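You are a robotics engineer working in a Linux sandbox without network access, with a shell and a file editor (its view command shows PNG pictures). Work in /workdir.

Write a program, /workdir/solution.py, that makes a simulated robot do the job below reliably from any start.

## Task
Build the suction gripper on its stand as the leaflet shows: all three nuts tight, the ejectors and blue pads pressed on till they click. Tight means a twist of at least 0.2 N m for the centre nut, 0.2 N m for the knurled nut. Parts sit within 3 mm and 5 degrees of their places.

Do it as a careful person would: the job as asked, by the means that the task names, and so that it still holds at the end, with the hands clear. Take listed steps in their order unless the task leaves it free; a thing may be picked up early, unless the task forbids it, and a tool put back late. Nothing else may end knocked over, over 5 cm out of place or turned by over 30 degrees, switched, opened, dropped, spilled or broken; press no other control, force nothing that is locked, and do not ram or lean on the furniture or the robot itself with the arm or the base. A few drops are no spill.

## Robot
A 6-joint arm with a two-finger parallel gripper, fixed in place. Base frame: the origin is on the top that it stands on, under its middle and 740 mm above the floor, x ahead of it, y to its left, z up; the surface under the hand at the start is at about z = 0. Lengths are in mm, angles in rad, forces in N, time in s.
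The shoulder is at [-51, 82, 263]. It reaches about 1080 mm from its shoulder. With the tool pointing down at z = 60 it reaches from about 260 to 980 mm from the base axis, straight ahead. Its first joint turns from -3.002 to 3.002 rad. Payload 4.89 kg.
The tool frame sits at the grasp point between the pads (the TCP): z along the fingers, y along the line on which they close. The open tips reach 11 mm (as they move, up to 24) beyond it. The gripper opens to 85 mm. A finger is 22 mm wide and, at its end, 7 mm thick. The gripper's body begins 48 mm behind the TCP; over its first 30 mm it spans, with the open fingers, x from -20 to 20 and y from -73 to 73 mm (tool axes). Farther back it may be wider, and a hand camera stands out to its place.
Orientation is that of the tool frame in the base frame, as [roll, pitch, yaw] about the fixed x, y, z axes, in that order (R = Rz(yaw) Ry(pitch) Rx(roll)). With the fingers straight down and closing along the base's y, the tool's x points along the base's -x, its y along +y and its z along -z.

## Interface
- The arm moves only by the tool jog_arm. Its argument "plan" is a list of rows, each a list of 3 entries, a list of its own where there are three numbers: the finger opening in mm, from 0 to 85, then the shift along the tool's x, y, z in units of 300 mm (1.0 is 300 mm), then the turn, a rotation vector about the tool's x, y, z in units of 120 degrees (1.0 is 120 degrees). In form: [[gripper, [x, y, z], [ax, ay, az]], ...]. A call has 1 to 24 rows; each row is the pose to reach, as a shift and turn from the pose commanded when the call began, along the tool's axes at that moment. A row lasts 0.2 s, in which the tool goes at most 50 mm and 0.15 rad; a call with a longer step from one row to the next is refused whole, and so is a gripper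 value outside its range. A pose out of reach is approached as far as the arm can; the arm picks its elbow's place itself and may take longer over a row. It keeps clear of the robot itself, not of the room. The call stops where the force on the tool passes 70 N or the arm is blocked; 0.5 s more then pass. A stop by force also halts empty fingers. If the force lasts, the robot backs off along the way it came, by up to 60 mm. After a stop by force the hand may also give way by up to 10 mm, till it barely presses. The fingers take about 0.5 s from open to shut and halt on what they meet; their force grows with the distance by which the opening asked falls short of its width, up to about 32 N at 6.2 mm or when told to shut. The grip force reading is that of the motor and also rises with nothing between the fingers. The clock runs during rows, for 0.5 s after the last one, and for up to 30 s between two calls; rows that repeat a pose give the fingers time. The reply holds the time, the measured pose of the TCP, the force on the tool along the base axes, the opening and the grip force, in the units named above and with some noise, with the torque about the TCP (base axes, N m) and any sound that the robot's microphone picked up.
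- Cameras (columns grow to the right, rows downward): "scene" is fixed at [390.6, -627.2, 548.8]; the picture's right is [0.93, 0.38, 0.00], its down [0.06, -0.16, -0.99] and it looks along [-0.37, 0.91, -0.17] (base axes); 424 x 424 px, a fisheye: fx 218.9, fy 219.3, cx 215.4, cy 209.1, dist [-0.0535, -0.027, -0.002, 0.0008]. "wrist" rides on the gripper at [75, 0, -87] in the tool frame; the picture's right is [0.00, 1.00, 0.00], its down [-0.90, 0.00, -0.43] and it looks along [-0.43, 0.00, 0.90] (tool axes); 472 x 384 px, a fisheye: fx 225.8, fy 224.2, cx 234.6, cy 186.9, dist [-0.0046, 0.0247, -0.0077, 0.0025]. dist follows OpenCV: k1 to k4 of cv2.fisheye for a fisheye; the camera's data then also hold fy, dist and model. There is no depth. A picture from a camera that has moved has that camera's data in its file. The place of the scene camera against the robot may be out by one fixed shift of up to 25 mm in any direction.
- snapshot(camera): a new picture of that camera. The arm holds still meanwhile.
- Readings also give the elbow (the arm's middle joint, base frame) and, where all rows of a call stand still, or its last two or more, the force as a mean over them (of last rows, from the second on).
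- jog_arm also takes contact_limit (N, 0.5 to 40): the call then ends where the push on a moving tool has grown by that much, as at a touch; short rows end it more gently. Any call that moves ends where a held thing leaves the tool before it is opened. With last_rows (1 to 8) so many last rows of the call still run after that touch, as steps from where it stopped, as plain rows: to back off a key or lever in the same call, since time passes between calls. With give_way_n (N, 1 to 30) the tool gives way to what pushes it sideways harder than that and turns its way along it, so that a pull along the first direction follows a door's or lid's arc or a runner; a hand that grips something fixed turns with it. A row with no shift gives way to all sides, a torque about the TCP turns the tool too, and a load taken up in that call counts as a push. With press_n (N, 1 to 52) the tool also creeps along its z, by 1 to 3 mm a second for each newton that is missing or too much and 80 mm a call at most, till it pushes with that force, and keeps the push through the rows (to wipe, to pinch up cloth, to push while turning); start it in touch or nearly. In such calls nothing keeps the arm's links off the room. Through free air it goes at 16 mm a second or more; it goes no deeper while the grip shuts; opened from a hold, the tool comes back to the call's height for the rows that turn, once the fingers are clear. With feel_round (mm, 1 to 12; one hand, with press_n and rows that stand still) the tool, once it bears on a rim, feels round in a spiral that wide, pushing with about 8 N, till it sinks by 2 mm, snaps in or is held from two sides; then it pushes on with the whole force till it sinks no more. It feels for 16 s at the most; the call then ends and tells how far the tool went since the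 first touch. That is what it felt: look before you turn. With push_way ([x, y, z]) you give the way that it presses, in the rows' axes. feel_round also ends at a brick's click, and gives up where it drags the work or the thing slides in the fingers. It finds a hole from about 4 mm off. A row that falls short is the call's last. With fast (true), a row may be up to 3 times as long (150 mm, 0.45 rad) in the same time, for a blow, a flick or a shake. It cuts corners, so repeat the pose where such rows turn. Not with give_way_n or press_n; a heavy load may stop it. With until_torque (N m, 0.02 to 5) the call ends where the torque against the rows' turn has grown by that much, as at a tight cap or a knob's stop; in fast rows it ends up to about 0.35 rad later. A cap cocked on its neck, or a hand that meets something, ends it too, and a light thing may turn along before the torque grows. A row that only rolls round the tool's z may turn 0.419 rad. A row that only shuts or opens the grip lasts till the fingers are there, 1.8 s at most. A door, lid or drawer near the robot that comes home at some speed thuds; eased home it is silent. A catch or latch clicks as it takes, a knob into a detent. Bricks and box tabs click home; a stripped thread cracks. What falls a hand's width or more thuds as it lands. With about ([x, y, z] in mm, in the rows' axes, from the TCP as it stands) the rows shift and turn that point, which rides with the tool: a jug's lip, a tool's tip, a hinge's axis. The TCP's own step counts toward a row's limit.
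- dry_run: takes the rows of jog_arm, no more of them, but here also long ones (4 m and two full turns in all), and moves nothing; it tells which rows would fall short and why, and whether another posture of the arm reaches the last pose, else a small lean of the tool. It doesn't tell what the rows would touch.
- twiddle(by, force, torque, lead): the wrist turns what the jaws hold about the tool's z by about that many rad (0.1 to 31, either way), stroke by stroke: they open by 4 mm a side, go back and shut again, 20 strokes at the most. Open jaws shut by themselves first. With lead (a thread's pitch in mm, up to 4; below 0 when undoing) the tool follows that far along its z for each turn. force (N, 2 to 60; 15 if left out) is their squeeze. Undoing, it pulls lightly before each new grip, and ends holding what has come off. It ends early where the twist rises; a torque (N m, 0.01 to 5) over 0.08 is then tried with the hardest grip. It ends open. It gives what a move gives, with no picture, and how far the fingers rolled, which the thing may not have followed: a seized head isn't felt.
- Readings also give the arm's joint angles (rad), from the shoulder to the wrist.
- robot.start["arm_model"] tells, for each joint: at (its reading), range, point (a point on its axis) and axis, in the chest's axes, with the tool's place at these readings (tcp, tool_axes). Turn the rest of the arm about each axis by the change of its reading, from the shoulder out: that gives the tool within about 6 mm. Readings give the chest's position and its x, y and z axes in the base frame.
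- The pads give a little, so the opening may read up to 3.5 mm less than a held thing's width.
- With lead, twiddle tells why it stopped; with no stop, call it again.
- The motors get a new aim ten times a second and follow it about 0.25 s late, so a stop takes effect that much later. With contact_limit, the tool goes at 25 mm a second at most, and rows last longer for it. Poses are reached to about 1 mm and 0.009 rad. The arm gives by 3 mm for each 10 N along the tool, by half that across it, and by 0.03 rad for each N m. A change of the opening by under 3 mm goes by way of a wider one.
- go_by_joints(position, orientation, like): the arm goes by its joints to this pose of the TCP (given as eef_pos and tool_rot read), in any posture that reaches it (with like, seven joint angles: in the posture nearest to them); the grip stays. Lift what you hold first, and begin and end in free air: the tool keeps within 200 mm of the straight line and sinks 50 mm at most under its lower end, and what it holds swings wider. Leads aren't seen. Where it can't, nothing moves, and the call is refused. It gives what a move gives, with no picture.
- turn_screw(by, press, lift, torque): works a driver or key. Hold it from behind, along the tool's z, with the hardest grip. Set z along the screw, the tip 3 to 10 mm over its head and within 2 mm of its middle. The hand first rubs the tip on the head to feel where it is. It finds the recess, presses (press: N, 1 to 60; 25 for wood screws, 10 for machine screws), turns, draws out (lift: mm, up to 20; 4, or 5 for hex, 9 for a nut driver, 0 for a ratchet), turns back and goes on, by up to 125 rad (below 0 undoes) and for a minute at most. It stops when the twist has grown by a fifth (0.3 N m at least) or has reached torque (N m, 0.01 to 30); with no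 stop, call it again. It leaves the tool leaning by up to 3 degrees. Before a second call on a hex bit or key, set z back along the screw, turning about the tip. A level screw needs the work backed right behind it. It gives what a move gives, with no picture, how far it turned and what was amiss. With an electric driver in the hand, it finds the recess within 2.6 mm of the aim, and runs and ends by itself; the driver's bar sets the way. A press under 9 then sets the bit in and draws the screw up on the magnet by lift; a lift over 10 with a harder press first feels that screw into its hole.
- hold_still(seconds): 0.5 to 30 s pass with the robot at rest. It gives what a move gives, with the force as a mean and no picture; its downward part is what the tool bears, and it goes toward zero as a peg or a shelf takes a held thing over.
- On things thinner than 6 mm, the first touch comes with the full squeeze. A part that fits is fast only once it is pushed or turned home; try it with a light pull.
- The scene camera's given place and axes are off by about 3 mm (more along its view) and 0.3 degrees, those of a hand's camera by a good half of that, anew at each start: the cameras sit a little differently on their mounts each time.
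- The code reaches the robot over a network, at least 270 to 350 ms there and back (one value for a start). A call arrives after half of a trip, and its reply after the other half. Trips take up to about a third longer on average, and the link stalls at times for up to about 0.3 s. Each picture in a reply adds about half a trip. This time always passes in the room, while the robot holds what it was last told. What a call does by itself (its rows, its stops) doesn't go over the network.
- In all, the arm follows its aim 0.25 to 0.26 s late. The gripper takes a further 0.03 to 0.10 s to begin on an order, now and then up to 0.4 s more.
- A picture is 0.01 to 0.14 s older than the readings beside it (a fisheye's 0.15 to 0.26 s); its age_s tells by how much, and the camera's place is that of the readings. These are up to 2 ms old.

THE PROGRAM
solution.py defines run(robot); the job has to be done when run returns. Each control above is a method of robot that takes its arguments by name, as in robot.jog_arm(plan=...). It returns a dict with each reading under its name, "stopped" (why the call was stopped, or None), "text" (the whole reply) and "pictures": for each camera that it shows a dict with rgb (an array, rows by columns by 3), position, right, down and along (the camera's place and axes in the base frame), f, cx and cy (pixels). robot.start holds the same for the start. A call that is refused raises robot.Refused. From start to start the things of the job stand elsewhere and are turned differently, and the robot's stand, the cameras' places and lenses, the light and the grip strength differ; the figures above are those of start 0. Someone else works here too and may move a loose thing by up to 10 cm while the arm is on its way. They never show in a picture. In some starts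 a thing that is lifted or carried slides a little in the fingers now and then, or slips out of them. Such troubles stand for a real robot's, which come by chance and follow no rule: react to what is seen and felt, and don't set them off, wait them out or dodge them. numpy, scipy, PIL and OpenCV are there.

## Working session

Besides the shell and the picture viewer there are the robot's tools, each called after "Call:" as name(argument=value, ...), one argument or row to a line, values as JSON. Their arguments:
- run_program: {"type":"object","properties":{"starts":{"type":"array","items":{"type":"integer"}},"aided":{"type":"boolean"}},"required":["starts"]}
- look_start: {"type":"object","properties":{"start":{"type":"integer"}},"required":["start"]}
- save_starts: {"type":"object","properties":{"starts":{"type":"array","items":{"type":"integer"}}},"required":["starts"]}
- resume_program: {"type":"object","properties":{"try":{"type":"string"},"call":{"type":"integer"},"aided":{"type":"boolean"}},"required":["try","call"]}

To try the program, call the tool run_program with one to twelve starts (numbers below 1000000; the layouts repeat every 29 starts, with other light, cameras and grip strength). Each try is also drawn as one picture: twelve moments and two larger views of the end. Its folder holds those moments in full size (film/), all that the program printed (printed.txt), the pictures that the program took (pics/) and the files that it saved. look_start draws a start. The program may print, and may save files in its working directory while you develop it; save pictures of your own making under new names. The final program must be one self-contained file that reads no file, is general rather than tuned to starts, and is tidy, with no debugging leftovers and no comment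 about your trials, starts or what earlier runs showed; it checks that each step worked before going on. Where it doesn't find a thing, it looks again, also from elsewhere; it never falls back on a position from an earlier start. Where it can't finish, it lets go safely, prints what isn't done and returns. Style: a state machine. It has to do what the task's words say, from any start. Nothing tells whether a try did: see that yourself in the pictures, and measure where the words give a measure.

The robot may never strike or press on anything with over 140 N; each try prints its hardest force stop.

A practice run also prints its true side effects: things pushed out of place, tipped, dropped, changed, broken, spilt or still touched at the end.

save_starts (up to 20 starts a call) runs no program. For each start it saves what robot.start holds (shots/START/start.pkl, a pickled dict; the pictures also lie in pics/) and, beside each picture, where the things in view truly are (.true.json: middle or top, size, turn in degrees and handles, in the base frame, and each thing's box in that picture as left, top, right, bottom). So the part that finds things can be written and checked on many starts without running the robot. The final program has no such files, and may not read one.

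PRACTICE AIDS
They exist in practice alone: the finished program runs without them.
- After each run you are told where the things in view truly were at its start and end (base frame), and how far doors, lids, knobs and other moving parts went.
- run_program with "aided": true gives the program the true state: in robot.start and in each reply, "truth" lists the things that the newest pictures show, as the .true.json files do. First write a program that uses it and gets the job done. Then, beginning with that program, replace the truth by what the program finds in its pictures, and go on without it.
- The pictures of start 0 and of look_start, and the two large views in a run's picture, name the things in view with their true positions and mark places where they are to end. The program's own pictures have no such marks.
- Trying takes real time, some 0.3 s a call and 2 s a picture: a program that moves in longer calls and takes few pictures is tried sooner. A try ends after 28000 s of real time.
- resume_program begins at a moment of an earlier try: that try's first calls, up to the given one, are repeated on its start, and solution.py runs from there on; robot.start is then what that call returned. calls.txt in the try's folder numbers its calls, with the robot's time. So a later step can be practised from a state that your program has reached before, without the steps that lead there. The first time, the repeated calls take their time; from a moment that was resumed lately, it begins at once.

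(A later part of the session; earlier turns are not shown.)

```bash
cd /workdir; sed -n 1,330p dev/p8_job.py
```

```text
# ------------------------------------------------------------------- the job

PITCH, TORQUE = 1.25, 0.38
SETBACKS, MOVES, SWEEPS = 20, 30, 5


class Setback(Exception):
    """Something didn't work as planned and has to be tried anew."""


class Job:
    """A state machine: each state is a method that returns the next one."""

    def __init__(self, robot):
        self.hand, self.arm = Hand(robot), Kinematics(robot.start)
        self.seats, self.seat = [], None
        self.part = self.grasp = self.held = None
        self.aside, self.hints, self.shunned, self.bad_spots = False, [], [], []
        self.setbacks, self.first_width = 0, 0.0

    def run(self):
        state = self.find_bench
        while state is not None:
            try:
                state = state()
            except (Setback, self.hand.robot.Refused) as setback:
                self.say(f"{state.__name__}: {setback}")
                state = self.after_setback(state)

    def say(self, text):
        print(f"{self.hand.reply['time_s']:7.1f} s  {text}")

    def after_setback(self, state):
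        counter = self.seat or self
        counter.setbacks += 1
        if state == self.finish:
            return None
        if counter.setbacks > SETBACKS:
            return self.finish
        return state if self.seat is None else self.recover

    # ---- moving and looking

    def riding(self):
        """Points that move with the tool."""
        openings = {round(self.hand.width), round(self.hand.opening)} if self.held is None else {round(self.grasp.width)}
        points = [gripper_points(opening)[::3] for opening in openings]
        return np.vstack(points + ([] if self.held is None else [at(self.held, self.part.shape.skin[::2])]))

    def way_to(self, T):
        return self.planner.way(self.hand.aim, T, self.riding(), self.bench.obstacles())

    def travel(self, T, way=None):
        way = way or self.way_to(T)
        if way is None:
            self.rise(50)
            way = self.way_to(T)
        if way is None:
            raise Setback("there is no free way")
        stop = self.hand.follow(way)
        self.check_hold()
        if stop:
            raise Setback(stop)

    def take_posture(self, flipped):
        """Flips the wrist or turns it back, with the tool held out level."""
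        hand, arm = self.hand, self.arm
        if arm.flipped == flipped:
            return
        for pan in self.planner.home[0] + np.array([0, -0.3, 0.3, -0.6, 0.6, -0.9, 0.9]):
            before, after = (arm.tool((pan, 300, 190, PI / 2, s * (0.45 if flipped else -0.45), 0.5)) for s in (1, -1))
            points, things = self.riding(), self.bench.obstacles()
            with arm.posture(flipped):
                roomy = self.planner.free(after, points, things, 39)
            way = roomy and self.planner.free(before, points, things, 39) and self.way_to(before)
            if way:
                self.travel(before, way)
                hand.swing(after, np.multiply(hand.reply["joint angles"], (1, 1, 1, 1, 1, -1, 1)))
                arm.flipped = hand.reply["joint angles"][5] < 0
                break
        if arm.flipped != flipped:
            raise Setback("there is no room to flip the wrist")

    def rise(self, distance):
        """Backs out, upward or along the tool, whichever has more room."""
        start, points, things = self.hand.aim, self.riding(), self.bench.obstacles()
        inward = -unit((start[:3, 3] - self.arm.hub) * (1, 1, 0))
        best = (-np.inf, start)
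        for bonus, way in ((1, -start[:3, 2]), (0, UP), (-2, unit(UP + inward)), (-2, unit(UP - inward))):
            rooms = [self.planner.rooms(shift(*f * distance * way) @ start, points, things) for f in (0.2, 0.5, 1)]
            if all(room is not None for room in rooms):
                score = bonus + sum(min(room.min(), 4) for room in rooms)
                best = max(best, (score, shift(*distance * way) @ start), key=lambda pair: pair[0])
        self.hand.line(best[1], 12)

    def look_at(self, target, distance, azimuth, slant=0.3):
        """A view of the target from about that side and slant, or None if there is none to be had."""
        sight = self.hand.mount[:3, 3] + distance * np.array([-np.sin(0.3), 0, np.cos(0.3)])
        wanted, options = heading(azimuth) * np.sin(slant) + UP * np.cos(slant), []
        for i, lean, side in itertools.product(range(-6, 6), (0, 0.2, -0.2, 0.4, -0.4, 0.6, -0.6), (0, 0.3, -0.3)):
            T = spin(z=azimuth + i * PI / 6) @ FLIP @ spin(y=lean) @ spin(x=side)
            T = pose(target - T[:3, :3] @ sight, T[:3, :3])
            miss = np.linalg.norm(unit((T @ self.hand.mount)[:3, 3] - target) - wanted)
            options.append((3 * miss + 0.5 * abs(lean) + 0.7 * abs(side) + 0.03 * abs(i), len(options), T))
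        points, things = self.riding(), self.bench.obstacles()
        for _, _, T in sorted(options):
            way = self.planner.free(T, points, things, TRAVEL_ROOM) and self.way_to(T)
            if way:
                self.travel(T, way)
                return self.hand.look()
        return None

    def look_round(self, target, distance, azimuths, slant=0.3):
        views = [self.look_at(target, distance, azimuth, slant) for azimuth in azimuths]
        return [view for view in views if view is not None]

    def clear_views(self, place, distance, without=()):
        """Two views of the place from different sides, with as little in the way as can be."""
        solids = blockers(self.bench.things(without) + self.bench.furniture)
        points, options, views = place + np.array([heading(i * PI / 3) for i in range(6)]) * 18, [], []
        for azimuth, slant in itertools.product(np.arange(12) * PI / 6, (0.45, 0.75, 1.0)):
            eye = place + distance * (heading(azimuth) * np.sin(slant) + UP * np.cos(slant))
            hidden = np.any([solid.hides(at(inverse(T), points), at(inverse(T), eye)) for solid, T in solids], axis=0)
            options.append((3 * hidden.mean() + slant + np.linalg.norm(eye - self.hand.T[:3, 3]) / 2000, azimuth, slant))
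        for _ in range(4):
            if len(views) < 2 and options:
                _, azimuth, slant = min(options)
                views += self.look_round(place, distance, [azimuth], slant)
                options = [option for option in options if abs(wrap(option[1] - azimuth)) > 1.0]
        return views

    def sweep(self, turn_number):
        """Views of the whole working part of the mat; each sweep looks from other places."""
        mat, step = self.bench.mat, (0, 70, -70)[turn_number % 3]
        places = [(x + step, -40 + step / 2, -PI / 2) for x in (-420, -200, 20, 240, 440)] \
            + [(x + step, -240, PI / 2) for x in (440, 240, 20, -200, -420)]
        return [view for x, y, side in places for view in
                self.look_round(at(mat, (x, y, 0)), 330, [yaw_of(mat) + side + step / 70], 0.3 + abs(step) / 300)]

    # ---- holding

    def check_hold(self):
        hand = self.hand
        if self.held is not None and (hand.width < self.grasp.width - 7 or "left the tool" in (hand.reply["stopped"] or "")):
            T, self.held = hand.T @ self.held, None
            hand.grip(self.grasp.opening)
            if self.part.kind is self.seat.kind and np.linalg.norm(gap(self.seat.goal, T)[:2]) < 12:
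                self.mark_seated()
            else:
                self.hints.insert(0, T[:3, 3] * (1, 1, 0))
            raise Setback(f"the {self.part.kind.name} slipped out of the fingers")

    def mark_seated(self):
        self.seat.part, self.part.T = self.part, self.seat.goal
        self.bench.built.append(self.part)

    def measure_hold(self, lifted=True):
        """Measures the part in the fingers.  One picture can't tell a small part's depth from its
        side shift: till it is lifted the depth is known, and from then on it is taken to slide down."""
        self.check_hold()
        view, kind = self.hand.look(), self.part.kind
        T = view.tool @ self.held
        pivot = pose(middle_of(kind, T), view.tool[:3, :3])
        others = blockers(t for t in self.bench.things() if apart(t.T, T) < 200)

        def best_fit(play, guesses):
            starts = (pivot @ shift(z=z) @ spin(y=tip) @ inverse(pivot) @ T for z, tip in guesses)
            fits = (fit(kind.shape, start, [view], others, play, (6, 4, 2, 1.5), pivot) for start in starts)
            return max(fits, key=lambda pair: pair[1])

        play = (FIXED, 0.5, 5, FIXED, FIXED, 0.03) if lifted else (3, 0.5, FIXED, FIXED, FIXED, 0.03)
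        found, score = best_fit(play, [(0, 0)])
        if score < 0.55 and view.colours(pivot[:3, 3]).max() < 70:
            view.gain = 2.5
            found, score = best_fit(play, [(0, 0)])
        if kind.leans or lifted and score < 0.6:
            guesses = [(0, 0)] if score > 0.75 else itertools.product((0, 4, 8), (0, 0.15, -0.15, 0.4, -0.4))
            other, better = best_fit((5, 0.5, 5, 0.1, 0.1, 0.05) if kind.leans else (0.1, 0.5, 5, FIXED, 0.1, 0.05), guesses)
            slid = np.linalg.norm(gap(T, other) / (5, 5, 4, 0.12, 0.12, 0.12)) > 1
            if better > score - 0.02 if kind.leans else slid and better > score + 0.2:
                found, score = other, better
        if score > 0.35:
            self.held = inverse(view.tool) @ found
        return view, score

    def holds_square(self):
        """Whether the part sits in the fingers well enough to be put on."""
        slant = np.arccos(np.clip(-self.held[2, 2], -1, 1))
        depth = tip_reach(self.grasp.width) - middle_of(self.part.kind, self.held)[2]
        return self.grasp.square and slant < 0.12 and depth > self.part.kind.depths[-1] - 1.5 \
            and abs(self.hand.width - self.first_width) < 2.5

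    def let_go(self, extra=9.0):
        self.held = None
        self.hand.grip(self.grasp.width + extra)

    def ghosts(self, kind):
        """The parts that will be built before the last one of this kind is taken."""
        last = max(i for i, seat in enumerate(self.seats) if seat.kind is kind)
        return [Thing(seat.kind.shape, seat.T, seat.kind) for seat in self.seats[:last] if seat.part is None]

    # ---- states: getting to know the bench

    def find_bench(self):
        hand = self.hand
        self.planner = Planner(self.arm, hand.aim)
        views, here = [hand.first_view], self.arm.coordinates(hand.aim)
        rolls = wrap(here[5] + np.array([2.1, -2.1]) + 0.5 * self.setbacks)
        for roll in sorted(rolls, key=lambda r: abs(r - here[5])):
            hand.follow(self.planner.leg(self.arm.coordinates(hand.aim), np.r_[here[:5], np.clip(roll, -2.9, 2.9)]))
            views.append(hand.look())
        mat, score = find_mat(views)
        if score < 800:
            raise Setback("the mat isn't in sight")
        self.bench = Bench(mat)
        self.planner = Planner(self.arm, pose(at(mat, (0, -150, 250)), FLIP[:3, :3]))
        self.grasper = Grasper(self.planner, self.bench, hand)
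        self.home = level(at(mat, (0, -170, 330)), yaw_of(mat) - PI / 2) @ FLIP
        self.travel(shift(z=max(0, hand.aim[2, 3] - 330)) @ self.home)
        self.leaflet = Thing(LEAFLET_ZONE, find_leaflet(mat, [hand.look()])[0])
        self.bench.furniture.append(self.leaflet)
        return self.survey

    def survey(self):
        bench, views = self.bench, self.sweep(self.setbacks)
        self.leaflet.T = find_leaflet(bench.mat, best_views(self.leaflet.T[:3, 3], views, 5) or views)[0]
        self.leaflet.shape = LEAFLET
        chart, tries = Chart(bench.mat, views, blockers(bench.furniture)), [(bench.mat, 0.0)]
        for _, seed in chart.patches(STANDS.paint, STANDS.height, STANDS.half, 6):
            tries += [bench.identify(STANDS, seed, [view]) for view in best_views(seed[:3, 3], views, 2)]
        T, score = max(tries, key=lambda pair: pair[1])
        if score < 0.4:
            raise Setback("the stand isn't in sight")
        target, yaw = at(T, 40 * UP), yaw_of(T)
        close = self.look_round(target, 215, yaw + PI / 2 * np.arange(4)) \
            + self.look_round(target, 225, yaw + np.array([-2.3, -0.8]), 0.75)
        self.hand.mount, T, share = calibrate(STAND, T, close + best_views(target, views, 4), self.hand.mount)
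        if share < 0.65:
            raise Setback("the camera's views of the stand don't agree")
        for view in views:
            view.remount(self.hand.mount)
        bench.fixtures.append(Thing(STAND, T, STANDS))
        self.seats = leaflet_order(bench.fixtures[0])
        bench.detect(views + close)
        bench.unknown = []
        self.say(f"found {len(bench.loose)} of {len(self.seats)} parts")
        return self.choose

    def search(self):
        """Looks for missing parts, first where they are likely to be."""
        self.take_posture(False)
        if self.hints:
            views = self.clear_views(self.hints.pop(0) + 10 * UP, 270)
        else:
            self.seat.sweeps += 1
            if self.seat.sweeps > SWEEPS:
                self.say(f"the {self.seat.kind.name} is nowhere to be seen")
                return self.finish
            if self.seat.sweeps % 2 == 0:
                self.bench.phantoms = []
            stand = self.bench.fixtures[0].T
            views = self.sweep(self.seat.sweeps)
            for i in range(4):
                views += self.look_round(stand[:3, 3], 300, [yaw_of(stand) + 0.8 * self.seat.sweeps + i * PI / 2], 0.9)
        if views:
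            self.bench.detect(views)
        return self.choose

    def inspect(self):
        """Takes a closer look at a part that was only doubtfully seen."""
        self.take_posture(False)
        part = self.bench.doubts.pop(0)
        self.bench.loose.append(part)
        try:
            views = self.clear_views(middle_of(part.kind, part.T), 200 + part.kind.half[0], [part])
        finally:
            self.bench.loose.remove(part)
        self.bench.confirm(part, views, 0.04 * self.seat.sweeps)
        return self.choose

    # ---- states: fetching a part

    def choose(self):
        """Picks the next seat, and the part to be moved for it."""
        bench = self.bench
        self.seat = next((seat for seat in self.seats if not seat.done), None)
        if self.seat is None:
            return self.finish
        if self.seat.part is not None:
            return self.fasten
        if not any(bench.missing(kind) for kind in FINDING_ORDER):
            self.hints = []
        parts = sorted((t for t in bench.loose if t.kind is self.seat.kind), key=lambda t: apart(t.T, self.seat.T))
        if bench.open_doubts():
            return self.inspect
        if self.hints:
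            return self.search
        self.seat.moves += 1
        self.seat.flipped = self.grasper.needs_flip(self.seat)
        if self.seat.moves > MOVES:
            return self.finish
        if not parts:
            covers = (t for t in bench.loose if t.kind.leans and middle_of(t.kind, t.T)[2] > t.kind.waist + 2.5)
            return self.pick if self.seat.sweeps and any(self.plan(t, True) for t in covers) else self.search
        early = (t for t in bench.loose if self.seat.kind.joint == "rests" and self.would_be_covered(t))
        if any(self.plan(t, True) for t in early) or any(self.plan(t, False) for t in parts) \
                or any(self.plan(other, True) for t in parts for other in self.in_the_way_of(t)):
            return self.pick
        self.forget(parts[0])
        raise Setback(f"the {self.seat.kind.name} can't be grasped")

    def would_be_covered(self, part):
        """Whether what is built before its turn would be in the way of the hand."""
        ghosts = self.ghosts(part.kind)
        if not any(ghost.room(at(shift(z=75 - part.T[2, 3]) @ part.T, part.shape.skin), 45) < 0
                   for ghost in ghosts if ghost.kind.leans):
            return False
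        with self.arm.posture(False):
            return self.grasper.best(part, self.bench.obstacles(self.bench.loose) + ghosts, limit=2.2) is None

    def in_the_way_of(self, part):
        """The loose parts that keep the hand from this one."""
        grasp = self.best_grasp(part, self.bench.obstacles(self.bench.loose), None)
        if grasp is None:
            return []
        with self.arm.posture(grasp.flipped):
            points = np.vstack([gripper_points(grasp.opening), at(inverse(grasp.tool), part.shape.skin)])
            others = [t for t in self.bench.loose if t is not part]
```

```bash
cd /workdir; sed -n 330,640p dev/p8_job.py
```

```text
            others = [t for t in self.bench.loose if t is not part]
            rooms = np.min([self.planner.rooms(part.T @ grasp.tool @ step, points, others)
                            for step in (np.eye(4), shift(z=-grasp.back), *grasp.way_out)], axis=0)
        return [others[i] for i in np.argsort(rooms) if rooms[i] < TRAVEL_ROOM + 1]

    def best_grasp(self, part, things, seat):
        """The best grasp with either posture of the wrist; only one in the seat's posture goes straight on."""
        wanted, best, limit = seat is not None and seat.flipped, None, np.inf
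        near = np.linalg.norm((part.T[:3, 3] - self.arm.hub)[:2]) < (600 if wanted else 420)
        for flipped in (wanted, not wanted):
            if near or not flipped:
                with self.arm.posture(flipped):
                    best = self.grasper.best(part, things, seat if flipped == wanted else None, self.shunned, limit) or best
            if best is not None:
                limit = best.cost - FLIP_COST - REGRASP_COST * (seat is not None)
        return best

    def plan(self, part, aside):
        """Settles on a grasp of the part; unless it goes straight on, there has to be a spot for it."""
        for _ in range(4):
            grasp = self.best_grasp(part, self.bench.obstacles([part]), None if aside else self.seat)
            if grasp is None:
                break
            grasp.square &= not aside and grasp.flipped == self.seat.flipped
            with self.arm.posture(grasp.flipped):
                if grasp.square or self.free_spot(part, grasp, inverse(grasp.tool)) is not None:
                    self.part, self.grasp, self.aside = part, grasp, aside
                    return True
            self.shunned.append(part.T @ grasp.tool)
        return False

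    def free_spot(self, part, grasp, held):
        flipped = self.seat.flipped and part.kind is self.seat.kind
        return self.grasper.free_spot(part, grasp, held, self.ghosts(part.kind), self.bad_spots, flipped)

    def forget(self, part):
        self.bench.loose.remove(part)
        self.hints.insert(0, part.T[:3, 3] * (1, 1, 0))

    def pick(self):
        hand, part, name = self.hand, self.part, self.part.kind.name
        for _ in range(3):
            self.take_posture(self.grasp.flipped)
            before, hand.opening = part.T, self.grasp.opening
            self.travel(part.T @ self.grasp.tool @ shift(z=-self.grasp.back))
            if not self.bench.refresh(part, hand.look()):
                self.forget(part)
                raise Setback(f"the {name} isn't where it was")
            if part.kind.symmetry > 2 and max(tilt_of(before), tilt_of(part.T)) < 0.3:
                part.T = part.T @ spin(z=-gap(before, part.T)[5])
            step, others = gap(before, part.T), self.bench.obstacles([part])
            if np.linalg.norm(step[:3]) < 6 and np.linalg.norm(step[3:]) < 0.15 \
                    and self.grasper.reachable(part, self.grasp, 0.0, others):
                break
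            if not self.plan(part, self.aside):
                raise Setback(f"the {name} can't be grasped as it lies")
        else:
            raise Setback(f"the {name} can't be measured steadily")
        grasp = self.grasp
        T = part.T @ grasp.tool
        hand.settle(T @ shift(z=-min(grasp.back, 40)), 1.2)
        if hand.feel(T, 6):
            if apart(hand.T, T) > 2.5:
                self.shunned.append(T)
                hand.line(T @ shift(z=-grasp.back), 12)
                raise Setback(f"the fingers met something beside the {name}")
            hand.line(hand.aim @ shift(z=-0.8))
        error = gap(T, hand.T)
        hand.grip(0)
        if not -4.5 < hand.width - grasp.width < 2.5:
            self.shunned.append(T)
            hand.grip(max(grasp.opening, hand.width + 5))
            hand.line(hand.aim @ shift(z=-grasp.back), 12)
            raise Setback(f"the fingers didn't close on the {name}")
        self.bench.loose.remove(part)
        self.first_width, hand.snapped = hand.width, False
        self.held = shift(-error[0], 0, -error[2]) @ inverse(grasp.tool)
        if part.kind.leans:
            self.hints.append(part.T[:3, 3] * (1, 1, 0))
        self.measure_hold(lifted=False)
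        start = hand.aim
        for step in grasp.way_out:
            if hand.feel(start @ step, 22):
                self.check_hold()
                raise Setback(f"the {name} is caught")
        return self.put_on if self.holds_square() else self.put_aside

    def put_aside(self):
        """Sets the part down where the hand can take it squarely when its turn comes."""
        hand, part = self.hand, self.part
        spot = self.free_spot(part, self.grasp, self.held)
        back = spot is None
        spot = part.T if back else spot
        self.grasp.square = False
        self.travel(shift(z=40) @ spot @ inverse(self.held))
        view, _ = self.measure_hold()
        ground = at(spot, part.shape.skin) * (1, 1, 0)
        ground = ground[view.sees(ground, [(part.shape.solid, view.tool @ self.held)] + blockers(self.bench.things()))]
        if not back and len(ground) > 10 and is_green(view.colours(ground)).mean() < 0.75:
            self.bad_spots.append(spot)
            raise Setback("the spot isn't bare")
        T = spot @ inverse(self.held)
        hand.line(shift(z=15) @ T, 12)
        touched = hand.feel(shift(z=-5) @ T, 3 + 2 * part.kind.leans)
        self.check_hold()
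        if touched and hand.T[2, 3] - T[2, 3] > 7 and not back:
            self.bad_spots.append(spot)
            hand.line(shift(z=45) @ T, 12)
            raise Setback("something lies on the spot")
        if part.kind.leans and not back:
            spot = level(spot[:3, 3] * (1, 1, 0), yaw_of(spot))
        part.T, part.views = shift(*(hand.T - T)[:2, 3]) @ spot, []
        self.let_go(12)
        self.bench.loose.append(part)
        hand.line(hand.aim @ shift(z=-55), 15)
        if not self.bench.refresh(part, hand.look()):
            self.forget(part)
        self.say(f"put the {part.kind.name} aside")
        return self.choose

    # ---- states: putting a part on

    def put_on(self):
        hand, kind = self.hand, self.seat.kind
        goal = self.grasper.seating(self.seat, self.grasp.width, self.held)
        if goal is None:
            return self.put_aside
        self.travel(shift(z=kind.entry + 24) @ goal @ inverse(self.held))
        self.measure_hold()
        if not self.holds_square():
            return self.put_aside
        hand.settle(shift(z=kind.entry + 4) @ goal @ inverse(self.held), 0.5)
        if not self.lower(goal):
            hand.press(1, 2)
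            hand.feel(shift(z=kind.entry + 24 - gap(goal, hand.T @ self.held)[2]) @ hand.aim, 25)
            self.check_hold()
            self.grasp.square = self.seat.setbacks % 3 != 2
            raise Setback(f"the {kind.name} didn't go on")
        if kind.joint == "snaps":
            self.snap(goal)
        hand.press(2, 2)
        self.mark_seated()
        self.let_go()
        hand.line(shift(z=55) @ hand.aim, 15)
        return self.fasten

    def lower(self, goal):
        """Works the held part down over its pins; tells whether it went on."""
        hand, kind = self.hand, self.seat.kind
        enough = {"rests": 1.8, "screws": kind.entry - 3.0, "snaps": kind.entry - 2.0}[kind.joint]
        force = 10 if kind.joint == "rests" else 6
        height, stalls = np.inf, 0
        while stalls < 4:
            if stalls % 2:
                hand.press(force, 2, feel_round=3)
            else:
                hand.press(force, 8 if kind.joint == "rests" else 5)
            self.check_hold()
            before, off = height, gap(goal, hand.T @ self.held)
            height = off[2]
            if np.linalg.norm(off[:2]) > 4.5 or height < -5:
                return False
            if height < enough:
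                return True
            if height > before - 1.0:
                self.measure_hold()
                stalls += 1
                if gap(goal, hand.T @ self.held)[2] < enough:
                    return True
        return False

    def snap(self, goal):
        """Presses the held part till it clicks, or till the fingers slide on it."""
        hand = self.hand
        for force, rows, options in ((18, 6, {}), (10, 2, {"feel_round": 3}), (22, 5, {}), (28, 4, {}), (34, 4, {})):
            if not hand.snapped and gap(goal, hand.T @ self.held)[2] > -3.5:
                hand.press(force, rows, **options)
        self.check_hold()

    def fasten(self):
        """Checks the part in its seat, and tightens it or presses it home till it is fast."""
        seat, kind = self.seat, self.seat.kind
        height = self.height_in_seat()
        if height is None:
            self.hints.insert(0, self.unseat().T[:3, 3] * (1, 1, 0))
            raise Setback(f"the {kind.name} isn't in its seat")
        if kind.joint == "screws":
            self.tighten(height)
            self.measure_built()
        elif not (height < 2.0 if kind.joint == "rests" else self.hand.snapped or self.push_home()):
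            self.bench.loose.append(Thing(kind.shape, self.unseat().T @ shift(z=max(height, 2.0)), kind))
            raise Setback(f"the {kind.name} doesn't go home")
        seat.done, self.shunned = True, []
        self.say(f"the {kind.name} is on")
        return self.choose

    def unseat(self):
        part, self.seat.part = self.seat.part, None
        self.bench.built.remove(part)
        return part

    def height_in_seat(self):
        """How high the part stands over its seat, or None if it isn't on its pins."""
        seat, kind = self.seat, self.seat.kind
        others, pivot = self.bench.around(seat.goal, kind, [seat.part]), seat.goal
        for attempt in range(3):
            view = self.hand.look() if attempt == 0 else \
                self.look_at(at(seat.goal, 15 * UP), 200, yaw_of(seat.goal) + (attempt - 1.5) * PI, 0.6)
            play = (0.6, 0.6, 6, 0.06, 0.06, 0.02) if attempt else (0.4, 0.4, 6, 0.003, 0.003, 0.02)
            if view is not None:
                T, score = max((fit(kind.shape, seat.goal @ shift(z=z), [view], others, play, (4, 2, 1.5), pivot)
                                for z in np.arange(0, min(kind.entry, 20) + 1, 4)), key=lambda pair: pair[1])
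                off = gap(seat.goal, T)
                if score > 0.45 and np.linalg.norm(off[:2]) < 2.5:
                    return off[2]
        return None

    def over_seat(self, width, tips):
        """The tool's pose with the tips at that height over the seat, turned as near to the present one as it can be."""
        seat = self.seat
        self.take_posture(seat.flipped)
        poses = [seat.goal @ spin(z=i * PI / 6) @ shift(z=tips + tip_reach(width)) @ FLIP for i in range(12)]
        points, things = gripper_points(round(width) + 10, 2.0), self.bench.obstacles([seat.part])
        poses = [T for T in poses if self.planner.free(shift(z=3) @ T, points, things, 1.0)]
        if not poses:
            raise Setback(f"there is no room over the {seat.kind.name}")
        return min(poses, key=lambda T: np.linalg.norm(gap(self.hand.aim, T)[3:]))

    def tighten(self, height):
        hand, kind = self.hand, self.seat.kind
        width = kind.faces[0][1]
        for _ in range(6):
            T = self.over_seat(width, max(height, 0) + 3.5)
            hand.opening = width + 10
            self.travel(shift(z=40) @ T)
            hand.settle(shift(z=20) @ T, 0.6)
            if hand.feel(T, 6):
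                hand.line(shift(z=55) @ T, 15)
                raise Setback(f"the fingers met something beside the {kind.name}")
            reply = hand.twiddle(31, lead=PITCH, torque=TORQUE)
            hand.opening = hand.width
            hand.line(shift(z=55) @ hand.aim, 15)
            height = self.height_in_seat()
            if height is None:
                raise Setback(f"the {kind.name} came off")
            if "torque asked for" in (reply["stopped"] or "") and height < 1.5:
                return
        raise Setback(f"the {kind.name} doesn't come tight")

    def push_home(self):
        """Presses on the part with the shut fingers; tells whether it clicked or was felt to be home."""
        hand, kind = self.hand, self.seat.kind
        top = kind.shape.solid.high[2]
        T = self.over_seat(0, top + kind.entry + 2)
        hand.opening = 0.0
        self.travel(shift(z=25) @ T)
        hand.settle(T, 0.8)
        for force in (10, 20, 28, 36):
            if not hand.snapped:
                hand.press(force, 6)
        height = gap(self.seat.goal, hand.T)[2] - tip_reach(0) - top
        hand.press(2, 2)
        hand.line(shift(z=45) @ hand.aim, 15)
        hand.grip(60)
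        return hand.snapped or abs(height) < 1.5

    def measure_built(self):
        """Measures the part that the last nut has fixed: its holes leave it a little play."""
        seat = min((s for s in self.seats if s.kind.leans and s.done),
                   key=lambda s: np.linalg.norm(middle_of(s.kind, s.T) - self.seat.goal[:3, 3]))
        part, (half_x, half_y) = seat.part, seat.kind.half
        views = []
        for s in SIDES:
            end = at(part.T, (0.6 * s * half_x * (half_x > half_y), 0.5 * s * half_y * (half_y > half_x), 15))
            views += self.look_round(end, 175, [yaw_of(part.T) + s * PI / 2 * (half_y > half_x) + (s < 0) * PI * (half_x > half_y)])
        T, score = fit(part.shape, part.T, views, self.bench.around(part.T, part.kind, [part]), (1, 1, 0.3, 0.003, 0.003, 0.02))
        if score > 0.5:
            part.T = T

    # ---- states: trouble and the end

    def recover(self):
        """Gets the hand clear, and goes on with the part in it if there is one."""
        points, things = self.riding(), self.bench.obstacles()
        if not self.planner.free(self.hand.aim, points, things, TRAVEL_ROOM) or not self.hand.sure:
            self.rise(35)
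        self.check_hold()
        if self.held is None:
            return self.choose
        self.measure_hold()
        return self.put_on if self.holds_square() else self.put_aside

    def finish(self):
        left = [seat.kind.name for seat in self.seats if not seat.done]
        print("the gripper is built" if self.seats and not left else "not done: " + (", ".join(left) or "everything"))
        if self.held is not None:
            self.put_aside()
        if self.seats:
            self.take_posture(False)
            self.travel(self.home)
        return None


def run(robot):
    Job(robot).run()
```

```bash
cd /workdir; cat dev/p6_find.py; cat dev/dbg.py; cat tmp/lib.py
```

```text
# ------------------------------------------------------------ finding things

def ramp(x, low, high):
    return np.clip((x - low) / (high - low), 0, 1)


def paints(colours, mat_colour):
    """How far each colour belongs to each paint, judged against the mat in the same picture."""
    red, green, blue = np.moveaxis(np.log((colours + 6) / (mat_colour + 6)), -1, 0)
    red, blue = red - green, blue - green
    grey = ramp(red, 0.10, 0.22) * ramp(red, 0.6, 0.45) * ramp(blue, -0.08, 0.02) * ramp(blue, 0.45, 0.3)
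    return {"red": ramp(red, 0.5, 0.75),
            "blue": ramp(blue, 0.25, 0.42) * ramp(red, 0.0, -0.12),
            "navy": ramp(blue, 0.25, 0.45) * ramp(red, -0.12, -0.02),
            "plain": grey,
            "white": grey * ramp(green, -0.25, 0.0),
            "grey": grey * ramp(green, 0.05, -0.15),
            "black": ramp(green, -0.55, -0.85) * ramp(red, 0.05, 0.15) * ramp(red, 0.6, 0.45) * ramp(blue, 0.5, 0.35)}


class Chart:
    """The mat from above, in cells, as some views show it."""
    CELL = 2.5

    def __init__(self, mat, views, others):
        self.mat, self.layers = mat, []
        xs, ys = (np.arange(-size / 2, size / 2, self.CELL) for size in (MAT_LENGTH, MAT_DEPTH))
        self.cells = np.stack([*np.meshgrid(xs, ys), np.zeros((len(ys), len(xs)))], -1)
        coarse = at(mat, self.cells[2::4, 2::4] + 15 * UP)
        for view in views:
            sight = view.eye - coarse
            weight = ramp(unit(sight)[..., 2], 0.5, 1.0) ** 2 / (sight ** 2).sum(-1) * 1e5
            near = weight > 0
            weight[near] *= view.sees(coarse[near], others)
            colours = view.colours(coarse[weight > 0] - 15 * UP)
            if is_green(colours).sum() > 30:
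                weight = cv2.resize(cv2.erode(weight, np.ones((3, 3))), self.cells.shape[1::-1])
                self.layers.append((view, weight, np.median(colours[is_green(colours)], axis=0)))

    def painted(self, paint, height):
        total, weights = np.zeros((2, *self.cells.shape[:2]))
        for view, weight, mat_colour in self.layers:
            seen = weight > 0
            colours = view.colours(at(self.mat, self.cells[seen] + height * UP))
            total[seen] += weight[seen] * paints(colours, mat_colour)[paint]
            weights += weight
        return (total / np.maximum(weights, 0.01)).astype(np.float32)

    def patches(self, paint, height, half, count):
        """Poses of the best patches of that paint and half size, as (score, pose)."""
        image = self.painted(paint, height)
        size = int((np.hypot(*half) + 10) / self.CELL)
        offsets = np.mgrid[-size:size + 1, -size:size + 1][::-1].transpose(1, 2, 0) * self.CELL
        yaws = [0.0] if half[0] == half[1] else np.arange(0, PI, min(0.2, 8 / max(half)))
        scores = []
        for yaw in yaws:
            local = np.abs(offsets @ turn((0, 0, yaw))[:2, :2])
            beyond = np.linalg.norm(local, axis=2) - half[0] if len(yaws) == 1 else (local - half).max(2)
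            inside, border = beyond < 0, (beyond > 3) & (beyond < 10)
            kernel = inside / inside.sum() - 0.7 * border / border.sum()
            scores.append(cv2.filter2D(image, -1, kernel.astype(np.float32), borderType=cv2.BORDER_CONSTANT))
        best, turns = np.max(scores, axis=0), np.argmax(scores, axis=0)
        found = []
        for _ in range(count):
            _, score, _, (column, row) = cv2.minMaxLoc(best)
            found.append((score, self.mat @ level(self.cells[row, column], yaws[turns[row, column]])))
            cv2.circle(best, (column, row), int(max(15, 1.2 * min(half)) / self.CELL), -1, -1)
        return found


def best_views(point, views, count):
    seeing = [view for view in views if view.sees(point[None])[0]]
    return sorted(seeing, key=lambda v: np.linalg.norm(v.eye - point) / max(unit(v.eye - point)[2], 0.1))[:count]


def middle_of(kind, T):
    return at(T, kind.waist * UP)


def same_spot(thing, kind, T, distance):
    return thing.kind is kind and np.linalg.norm(middle_of(kind, thing.T) - middle_of(kind, T)) < distance


class Bench:
    """What is known of the bench: its furniture, its fixtures and the parts on it."""

    def __init__(self, mat):
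        self.mat = mat
        self.table = Thing(MAT, mat)
        self.furniture = [Thing(PANEL, mat), Thing(ROBOT_STAND, np.eye(4))]
        self.unknown = [Thing(Shape([block(MAT_LENGTH / 2, MAT_DEPTH / 2, -40, 95)]), mat)]
        self.fixtures, self.loose, self.built = [], [], []
        self.doubts, self.phantoms = [], []

    def things(self, without=()):
        """Everything that lies on the mat."""
        return [t for t in self.fixtures + self.built + self.loose if t not in without]

    def obstacles(self, without=()):
        return [self.table] + self.unknown + self.things(without) + self.furniture

    def around(self, T, kind, without=()):
        """What may hide a thing of this kind there."""
        return blockers(t for t in self.things(without) if t in self.built
                        or apart(t.T, T) < t.shape.solid.radius + kind.shape.solid.radius + 70)

    def missing(self, kind):
        return kind.count - sum(t.kind is kind for t in self.things())

    def floor(self, point):
        """The height of what lies under this point: the mat, a fixture's plate or a built part."""
        heights = [0.0]
        for thing in self.fixtures + [t for t in self.built if t.kind.leans or t.kind is ADAPTERS]:
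            half, local = thing.shape.solid.half[0], at(inverse(thing.T), point)
            if (np.abs(local[:2]) < half[:2]).all() and local[2] > -15:
                heights.append(thing.T[2, 3] + 2 * half[2])
        return max(heights)

    def identify(self, kind, seed, views, without=()):
        """The pose in which a thing of this kind best fits the views near the seed, and how well."""
        others = self.around(seed, kind, without)
        distance = np.linalg.norm(views[0].eye - seed[:3, 3])
        reach = np.clip(0.3 * max(kind.half), 4, 9) * views[0].focal[0] / distance
        reaches = (1.3 * reach + 1, 0.7 * reach + 1, 2.5, 1.5)
        floor = self.floor(seed[:3, 3]) if max(kind.half) < 30 else DECK * (seed[2, 3] > DECK / 2)
        seed = level((*seed[:2, 3], floor), yaw_of(seed))
        best = (seed, 0.0)
        for guesses, handicap in (((seed @ guess for guess in kind.usual), 0.0),
                                  (self.toppled(kind, seed, views, others), 0.04)):
            while best[1] < 0.93 and (guess := next(guesses, None)) is not None:
                T, score = fit(kind.shape, guess, views, others, kind.spread, reaches)
                best = max(best, (T, score - handicap), key=lambda pair: pair[1])
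        if kind is BEAMS:
            again = [fit(BEAM, best[0] @ shift(x=s * DOWELS), views, others, kind.spread, reaches[1:]) for s in SIDES]
        elif kind.faces and not kind.leans and best[1] < 0.7:
            T, score = fit(kind.shape, best[0], views, others, (6, 6, 6, 0.1, 0.1, 0.2), reaches)
            again = [(T, score - 0.12)]
        else:
            again = []
        return max([best] + again, key=lambda pair: pair[1])

    def toppled(self, kind, seed, views, others):
        """The few toppled poses near the seed whose outlines meet most edges."""
        for view in views[:2]:
            guesses, reach = [], 16 * view.focal[0] / np.linalg.norm(view.eye - seed[:3, 3])
            for T in (seed @ odd for odd in kind.odd):
                share, pixels = Outline(kind.shape, T, view, others).best_shift(reach)
                middle = middle_of(kind, T)
                moved = view.on_plane(view.project(middle) + pixels, middle[2])
                rise = self.floor(moved) - seed[2, 3]
                guesses.append((-share, len(guesses), shift(*moved - middle + rise * UP) @ T))
            yield from (T for _, _, T in sorted(guesses)[:4])

    def overlaps(self, kind, T):
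        points = at(T, kind.shape.skin)
        return any(t.room(points) < -3.5 or same_spot(t, kind, T, 17) for t in self.things() + self.furniture) \
            or (kind in TRAYS and any(apart(t.T, T) < 80 for t in self.fixtures))

    def detect(self, views):
        """Adds what the views show of the things that are still missing, on the mat or on the assembly."""
        self.scan(Chart(self.mat, views, blockers(self.furniture + [t for t in self.built if t.kind.leans])), views)
        if any(t.kind.leans for t in self.built):
            self.scan(Chart(shift(z=DECK) @ self.mat, views, blockers(self.furniture)), views)

    def scan(self, chart, views):
        for kind in FINDING_ORDER:
            patches = chart.patches(kind.paint, kind.height, kind.half, kind.count + 12) if self.missing(kind) else []
            doubts = []
            for patch, seed in patches:
                top = seed[:3, 3] + kind.height * UP
                taken = kind.faces and any(t.room(top[None] - 5 * UP) < 3 for t in self.loose if t.kind is not BEAMS)
                seeing, afloat = best_views(top, views, 3), self.floor(top) < seed[2, 3] - 15
                if patch < (0.08 if kind is EJECTORS else 0.3) or taken or afloat or not seeing or not self.missing(kind):
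                    continue
                T, score = self.identify(kind, seed, seeing)
                if score > 0.48 and not self.overlaps(kind, T) and not any(same_spot(t, kind, T, 10) for t in self.phantoms):
                    if score > (0.82 if kind.odd else 0.72):
                        self.add(Thing(kind.shape, T, kind, seeing))
                    else:
                        doubts.append((score, Thing(kind.shape, T, kind, seeing)))
            doubts = [thing for _, thing in sorted(doubts, key=lambda pair: -pair[0])]
            if kind not in TRAYS:
                self.doubts += doubts[:self.missing(kind) + 2]
            elif doubts and self.missing(kind):
                self.add(doubts[0])

    def add(self, thing):
        (self.fixtures if thing.kind in TRAYS else self.loose).append(thing)

    def open_doubts(self):
        """The doubtful sightings that may still be of a missing part."""
        self.doubts = [d for d in self.doubts if self.missing(d.kind) and not self.overlaps(d.kind, d.T)
                       and not any(same_spot(t, d.kind, d.T, 10) for t in self.phantoms)]
        return self.doubts

    def confirm(self, part, views, lenience):
        """Takes a doubtful sighting for a part if closer views bear it out."""
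        kind, views = part.kind, views or part.views
        T, score = self.identify(kind, level(middle_of(kind, part.T), yaw_of(part.T)), views)
        if score + lenience > (0.66 if kind.joint == "screws" else 0.52) and not self.overlaps(kind, T):
            self.add(Thing(part.shape, T, kind, views))
        else:
            self.phantoms.append(part)

    def refresh(self, part, view):
        """Measures a loose part again; tells whether it is still there."""
        kind, others = part.kind, self.around(part.T, part.kind, [part])
        play = (4, 4, 1, 0.02, 0.02, 0.15) if kind.leans else (4, 4, FIXED, FIXED, FIXED, 0.15)
        T, score = fit(kind.shape, part.T, [view], others, play, (6, 4, 2, 1.5))
        if score < 0.93 and not kind.leans:
            seed = level(middle_of(kind, part.T), yaw_of(part.T))
            other, better = self.identify(kind, seed, [view], [part])
            T, score = (other, better) if better > score + 0.05 else (T, score)
        if score < 0.5:
            return False
        part.views = [view] + (part.views[:3] if apart(T, part.T) < 2.5 else [])
        part.T = fit(kind.shape, T, part.views, others, kind.spread, (2, 1.5))[0] if kind.leans else T
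        return True


# ======== development only
import pickle, time as _time
STD=('time_s','eef_pos','tool_rot','wrist_force','mean force','moment','width','grip_force','joint angles','elbow','joints allow a turn about the tool\'s z of','chest position','chest axes')
def run(robot):
    np.set_printoptions(precision=2,suppress=True,linewidth=200)
    J=Job(robot); H=J.hand; out=open('log.txt','w'); views=[]
    def log(*a): print(f"{H.reply['time_s']:7.1f}",*a,file=out,flush=True)
    def G(g): return np.r_[g[:3],np.degrees(g[3:])]
    def wrap_(obj,name,after,before=None):
        f=getattr(obj,name)
        def g(*a,**k):
            b=before(*a,**k) if before else None
            r=f(*a,**k); after(r,b,*a,**k); return r
        g.__name__=name; setattr(obj,name,g)
    def extra(r): return [l[:110] for l in r['text'].splitlines() if l.split(':')[0] not in STD]
    def noted(r,b,reply,**k):
        e=[l for l in extra(reply) if 'changed by as much' not in l and 'stops so far' not in l and 'hardest press' not in l]
        if 'leant' in reply.get('text',''): print(f"{H.reply['time_s']:.0f}",'LEANT',e[0])
        if e: log('    reply',e)
    wrap_(H,'note',noted)
    wrap_(H,'look',lambda v,b:(views.append((H.reply['time_s'],v.rgb,v.tool,v.opening,v.focal,v.centre,v.dist,J.held,[(t.kind.name,t.T) for t in J.bench.things()] if hasattr(J,'bench') else [])),log('    look',len(views)-1)))
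    J.say=lambda t:(log('SAY',t),None if t.endswith(' is on') or t.startswith('found') or t.startswith('put the') else print(f"{H.reply['time_s']:.0f}",t[:70]))
    truths=[]
    def snap_(camera,f=robot.snapshot):
        r=f(camera=camera); truths.append(r.get('truth')); return r
    robot.snapshot=snap_
    wrap_(J,'plan',lambda r,b,part,aside:log('plan',part.kind.name,part.T[:3,3],'tilt',round(np.degrees(tilt_of(part.T))),'aside',aside,r and ('cost %.1f sq %d flip %d open %d back %d worldlean %d'%(J.grasp.cost,J.grasp.square,J.grasp.flipped,J.grasp.opening,J.grasp.back,np.degrees(PI-tilt_of(part.T@J.grasp.tool))),'tip',at(J.grasp.tool,(0,0,tip_reach(J.grasp.width)))),'cpu %.1f'%(_time.process_time()-b)),lambda *a:_time.process_time())
    wrap_(J,'measure_hold',lambda r,b,**k:log('  hold q %.2f'%r[1],'change',G(gap(inverse(b),inverse(J.held))),'mid',middle_of(J.part.kind,J.held),'w',H.width),lambda **k:J.held)
    def pressed(r,b,force,rows,**k):
        s=J.seat
        if J.held is not None:
            g=G(gap(s.goal,H.T@J.held)); g[5]=wrap(g[5],360/s.kind.symmetry); T=H.T@J.held
            log('  press',force,k,'off',g[:3],'tilt %.1f yaw %.1f'%(np.degrees(tilt_of(T)),wrap(np.degrees(yaw_of(T)-yaw_of(s.goal)),360/s.kind.symmetry)),'F',s.goal[:3,:3].T@H.force)
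        else: log('  press',force,'tool',at(inverse(s.goal),H.T[:3,3]),H.force)
    wrap_(H,'press',pressed)
    wrap_(H,'settle',lambda r,b,T,tol:log('  settle',G(gap(T,H.T)),'%.1f s'%(H.reply['time_s']-b)),lambda *a:H.reply['time_s'])
    wrap_(H,'feel',lambda r,b,T,l:log('  feel touched' if r else '  feel',gap(T,H.T)[:3]))
    wrap_(H,'grip',lambda r,b,o:log('  grip',round(o,1),H.width,H.force) if o==0 else None)
    wrap_(H,'twiddle',lambda r,b,by,**k:log('  twiddle',round(by,1),'tool',at(inverse(J.seat.goal),H.T[:3,3]),'w',H.width))
    wrap_(J,'height_in_seat',lambda r,b:log('  height',r))
    wrap_(J,'measure_built',lambda r,b:log('  built',[(s.kind.name,G(gap(s.goal,s.T))) for s in J.seats if s.kind.leans and s.done]))
    def surveyed(r,b):
        log('mount',H.mount[:3,3],'stand',J.bench.fixtures[0].T[:3,3],np.degrees(yaw_of(J.bench.fixtures[0].T)),[t.kind.name for t in J.bench.fixtures])
        wrap_(J.bench,'refresh',lambda r,b,part,v:log('  refresh',r,G(gap(b,part.T))),lambda part,v:part.T)
        wrap_(J.bench,'detect',lambda r,b,v:log('  detect',len(v),[(t.kind.name,t.T[:3,3],round(np.degrees(tilt_of(t.T)))) for t in J.bench.loose if t not in b]),lambda v:list(J.bench.loose))
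    wrap_(J,'survey',surveyed)
    try: J.run()
    finally:
        log('cpu',_time.process_time())
        pickle.dump(dict(views=views,truths=truths,mount=H.mount,mat=J.bench.mat,leaflet=J.leaflet.T,start={k:v for k,v in robot.start.items() if k!='pictures'}),open('views.pkl','wb'))
import sys,pickle,glob,os,json
exec(''.join(open(f).read() for f in sorted(glob.glob('/workdir/dev/p[1-8]_*.py'))))
np.set_printoptions(precision=2,suppress=True,linewidth=170)
_a=np.arctan2(0.431,0.9023); NOM=pose([75,0,-87.25],np.array([[0,1,0],[-np.cos(_a),0,-np.sin(_a)],[-np.sin(_a),0,np.cos(_a)]]).T)
RUNS=sorted([r.split('/')[-2] for r in glob.glob('/workdir/runs/01[012]*/survey.pkl')],key=lambda s:int(s.split('start')[1]))
def draw(view,items,S=4,half=(70,60),centre=None,others=()):
    c=view.project(items[0][1][:3,3] if centre is None else np.array(centre,float)); x0=int(c[0]-half[0]); y0=int(c[1]-half[1])
    M=np.array([[S,0,-(x0-0.5)*S-0.5],[0,S,-(y0-0.5)*S-0.5]],float)
    im=cv2.warpAffine(view.rgb[:,:,::-1].copy(),M,(int(2*half[0]*S),int(2*half[1]*S)),flags=cv2.INTER_CUBIC)
    for shape,T in items:
        o=Outline(shape,T,view,others).search(1.5); m=o.misses(T) if len(o.points) else []
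        for p,w,e in zip(o.pixels,o.weights,m):
            q=M@[p[0],p[1],1]
            cv2.circle(im,(int(q[0]*16),int(q[1]*16)),18,(0,255,255) if (w>0.25 and abs(e)<0.8) else (255,0,255),-1,cv2.LINE_AA,4)
    return im
def grid(ims,n,out='/workdir/tmp/a.png'):
    ims=list(ims)
    while len(ims)%n: ims.append(np.zeros_like(ims[0]))
    cv2.imwrite(out,np.vstack([np.hstack(ims[i:i+n]) for i in range(0,len(ims),n)]))
def survey(run):
    d=pickle.load(open(f'/workdir/runs/{run}/survey.pkl','rb'))
    d['views']=[View(pic,given_pose(pic)@inverse(NOM),NOM,w) for tag,pic,tool,w in d['log']]; return d
def tri(obs):
    A=np.zeros((3,3));b=np.zeros(3)
    for v,uv in obs:
        d=v.rays(uv); M=np.eye(3)-np.outer(d,d); A+=M; b+=M@v.eye
    P=np.linalg.solve(A,b)
    return P,[round(float(np.linalg.norm(v.project(P)-uv)),1) for v,uv in obs]
def ortho(v,T,w,h,res,z=0):
    xs=np.arange(-w/2,w/2+1e-6,res); ys=-np.arange(-h/2,h/2+1e-6,res)
    P=at(T,np.stack([*np.meshgrid(xs,ys),np.full((len(ys),len(xs)),z)],-1))
    return v.colours(P)[:,:,::-1].astype(np.uint8).copy()
KIND={k.name:k for k in FINDING_ORDER+[STANDS]}
def load(run):
    d=pickle.load(open(glob.glob(f'/workdir/runs/{run}*/views.pkl')[0],'rb')); V=[]
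    for t,rgb,tool,op,f,c,dist,held,things in d['views']:
        v=View(dict(f=f[0],fy=f[1],cx=c[0],cy=c[1],dist=dist,rgb=rgb),tool,d['mount'],op); v.t,v.held,v.things=t,held,things; V.append(v)
    d['V']=V; return d
def label(im,t): cv2.putText(im,str(t),(4,16),0,0.55,(0,0,255),2); return im
def raw(v,P,S=4,half=(50,45)): return draw(v,[],S,half,P)
def bench_at(d,i,drop=None):
    b=Bench(d['mat']); b.unknown=[]; b.furniture.append(Thing(LEAFLET,d['leaflet']))
    st=[T for n,T in d['V'][i].things if n=='stand'][0]
    for n,T in d['V'][i].things:
        k=KIND[n]
        if drop is not None and np.linalg.norm(T[:3,3]-drop)<25 and k.faces: continue
        (b.fixtures if not k.faces else b.built if T[2,3]>45 and np.linalg.norm(at(inverse(st),T[:3,3])[:2]/(160,70))<1.3 else b.loose).append(Thing(k.shape,T,k))
    return b
def track(d,name,P=None,R=150):
    last=None
    for i,tr in enumerate(d['truths']):
        cur=sorted((tuple(t['centre']),t['tilt']) for t in tr or [] if name in t['name'] and (P is None or np.linalg.norm(np.array(t['centre'])-P)<R))
        if cur and cur!=last: print(i,d['V'][i].t,cur); last=cur
import types,time
def job_at(d,i,drop=None):
    J=Job.__new__(Job); J.arm=Kinematics(d['start']); b=J.bench=bench_at(d,i,drop)
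    J.planner=Planner(J.arm,pose(at(b.mat,(0,-150,250)),FLIP[:3,:3]))
    J.home=level(at(b.mat,(0,-170,330)),yaw_of(b.mat)-PI/2)@FLIP
    J.hand=types.SimpleNamespace(mount=d['mount'],aim=J.home,T=J.home,width=85,opening=85,reply={'joint angles':[0]*7,'time_s':0})
    J.grasper=Grasper(J.planner,b,J.hand); J.seats=leaflet_order([t for t in b.fixtures if t.kind is STANDS][0]); J.hints=[];J.shunned=[];J.bad_spots=[];J.held=None;J.setbacks=0
    for s in J.seats:
        for t in b.built:
            if t.kind is s.kind and apart(t.T,s.goal)<8: s.part=t; s.done=True
    J.seat=next((s for s in J.seats if not s.done),None)
    return J
def show(g,p): return g and 'cost %.1f sq %d flip %d open %d back %d worldlean %d tip %s'%(g.cost,g.square,g.flipped,g.opening,g.back,np.degrees(PI-tilt_of(p.T@g.tool)),at(g.tool,(0,0,tip_reach(g.width))))
```

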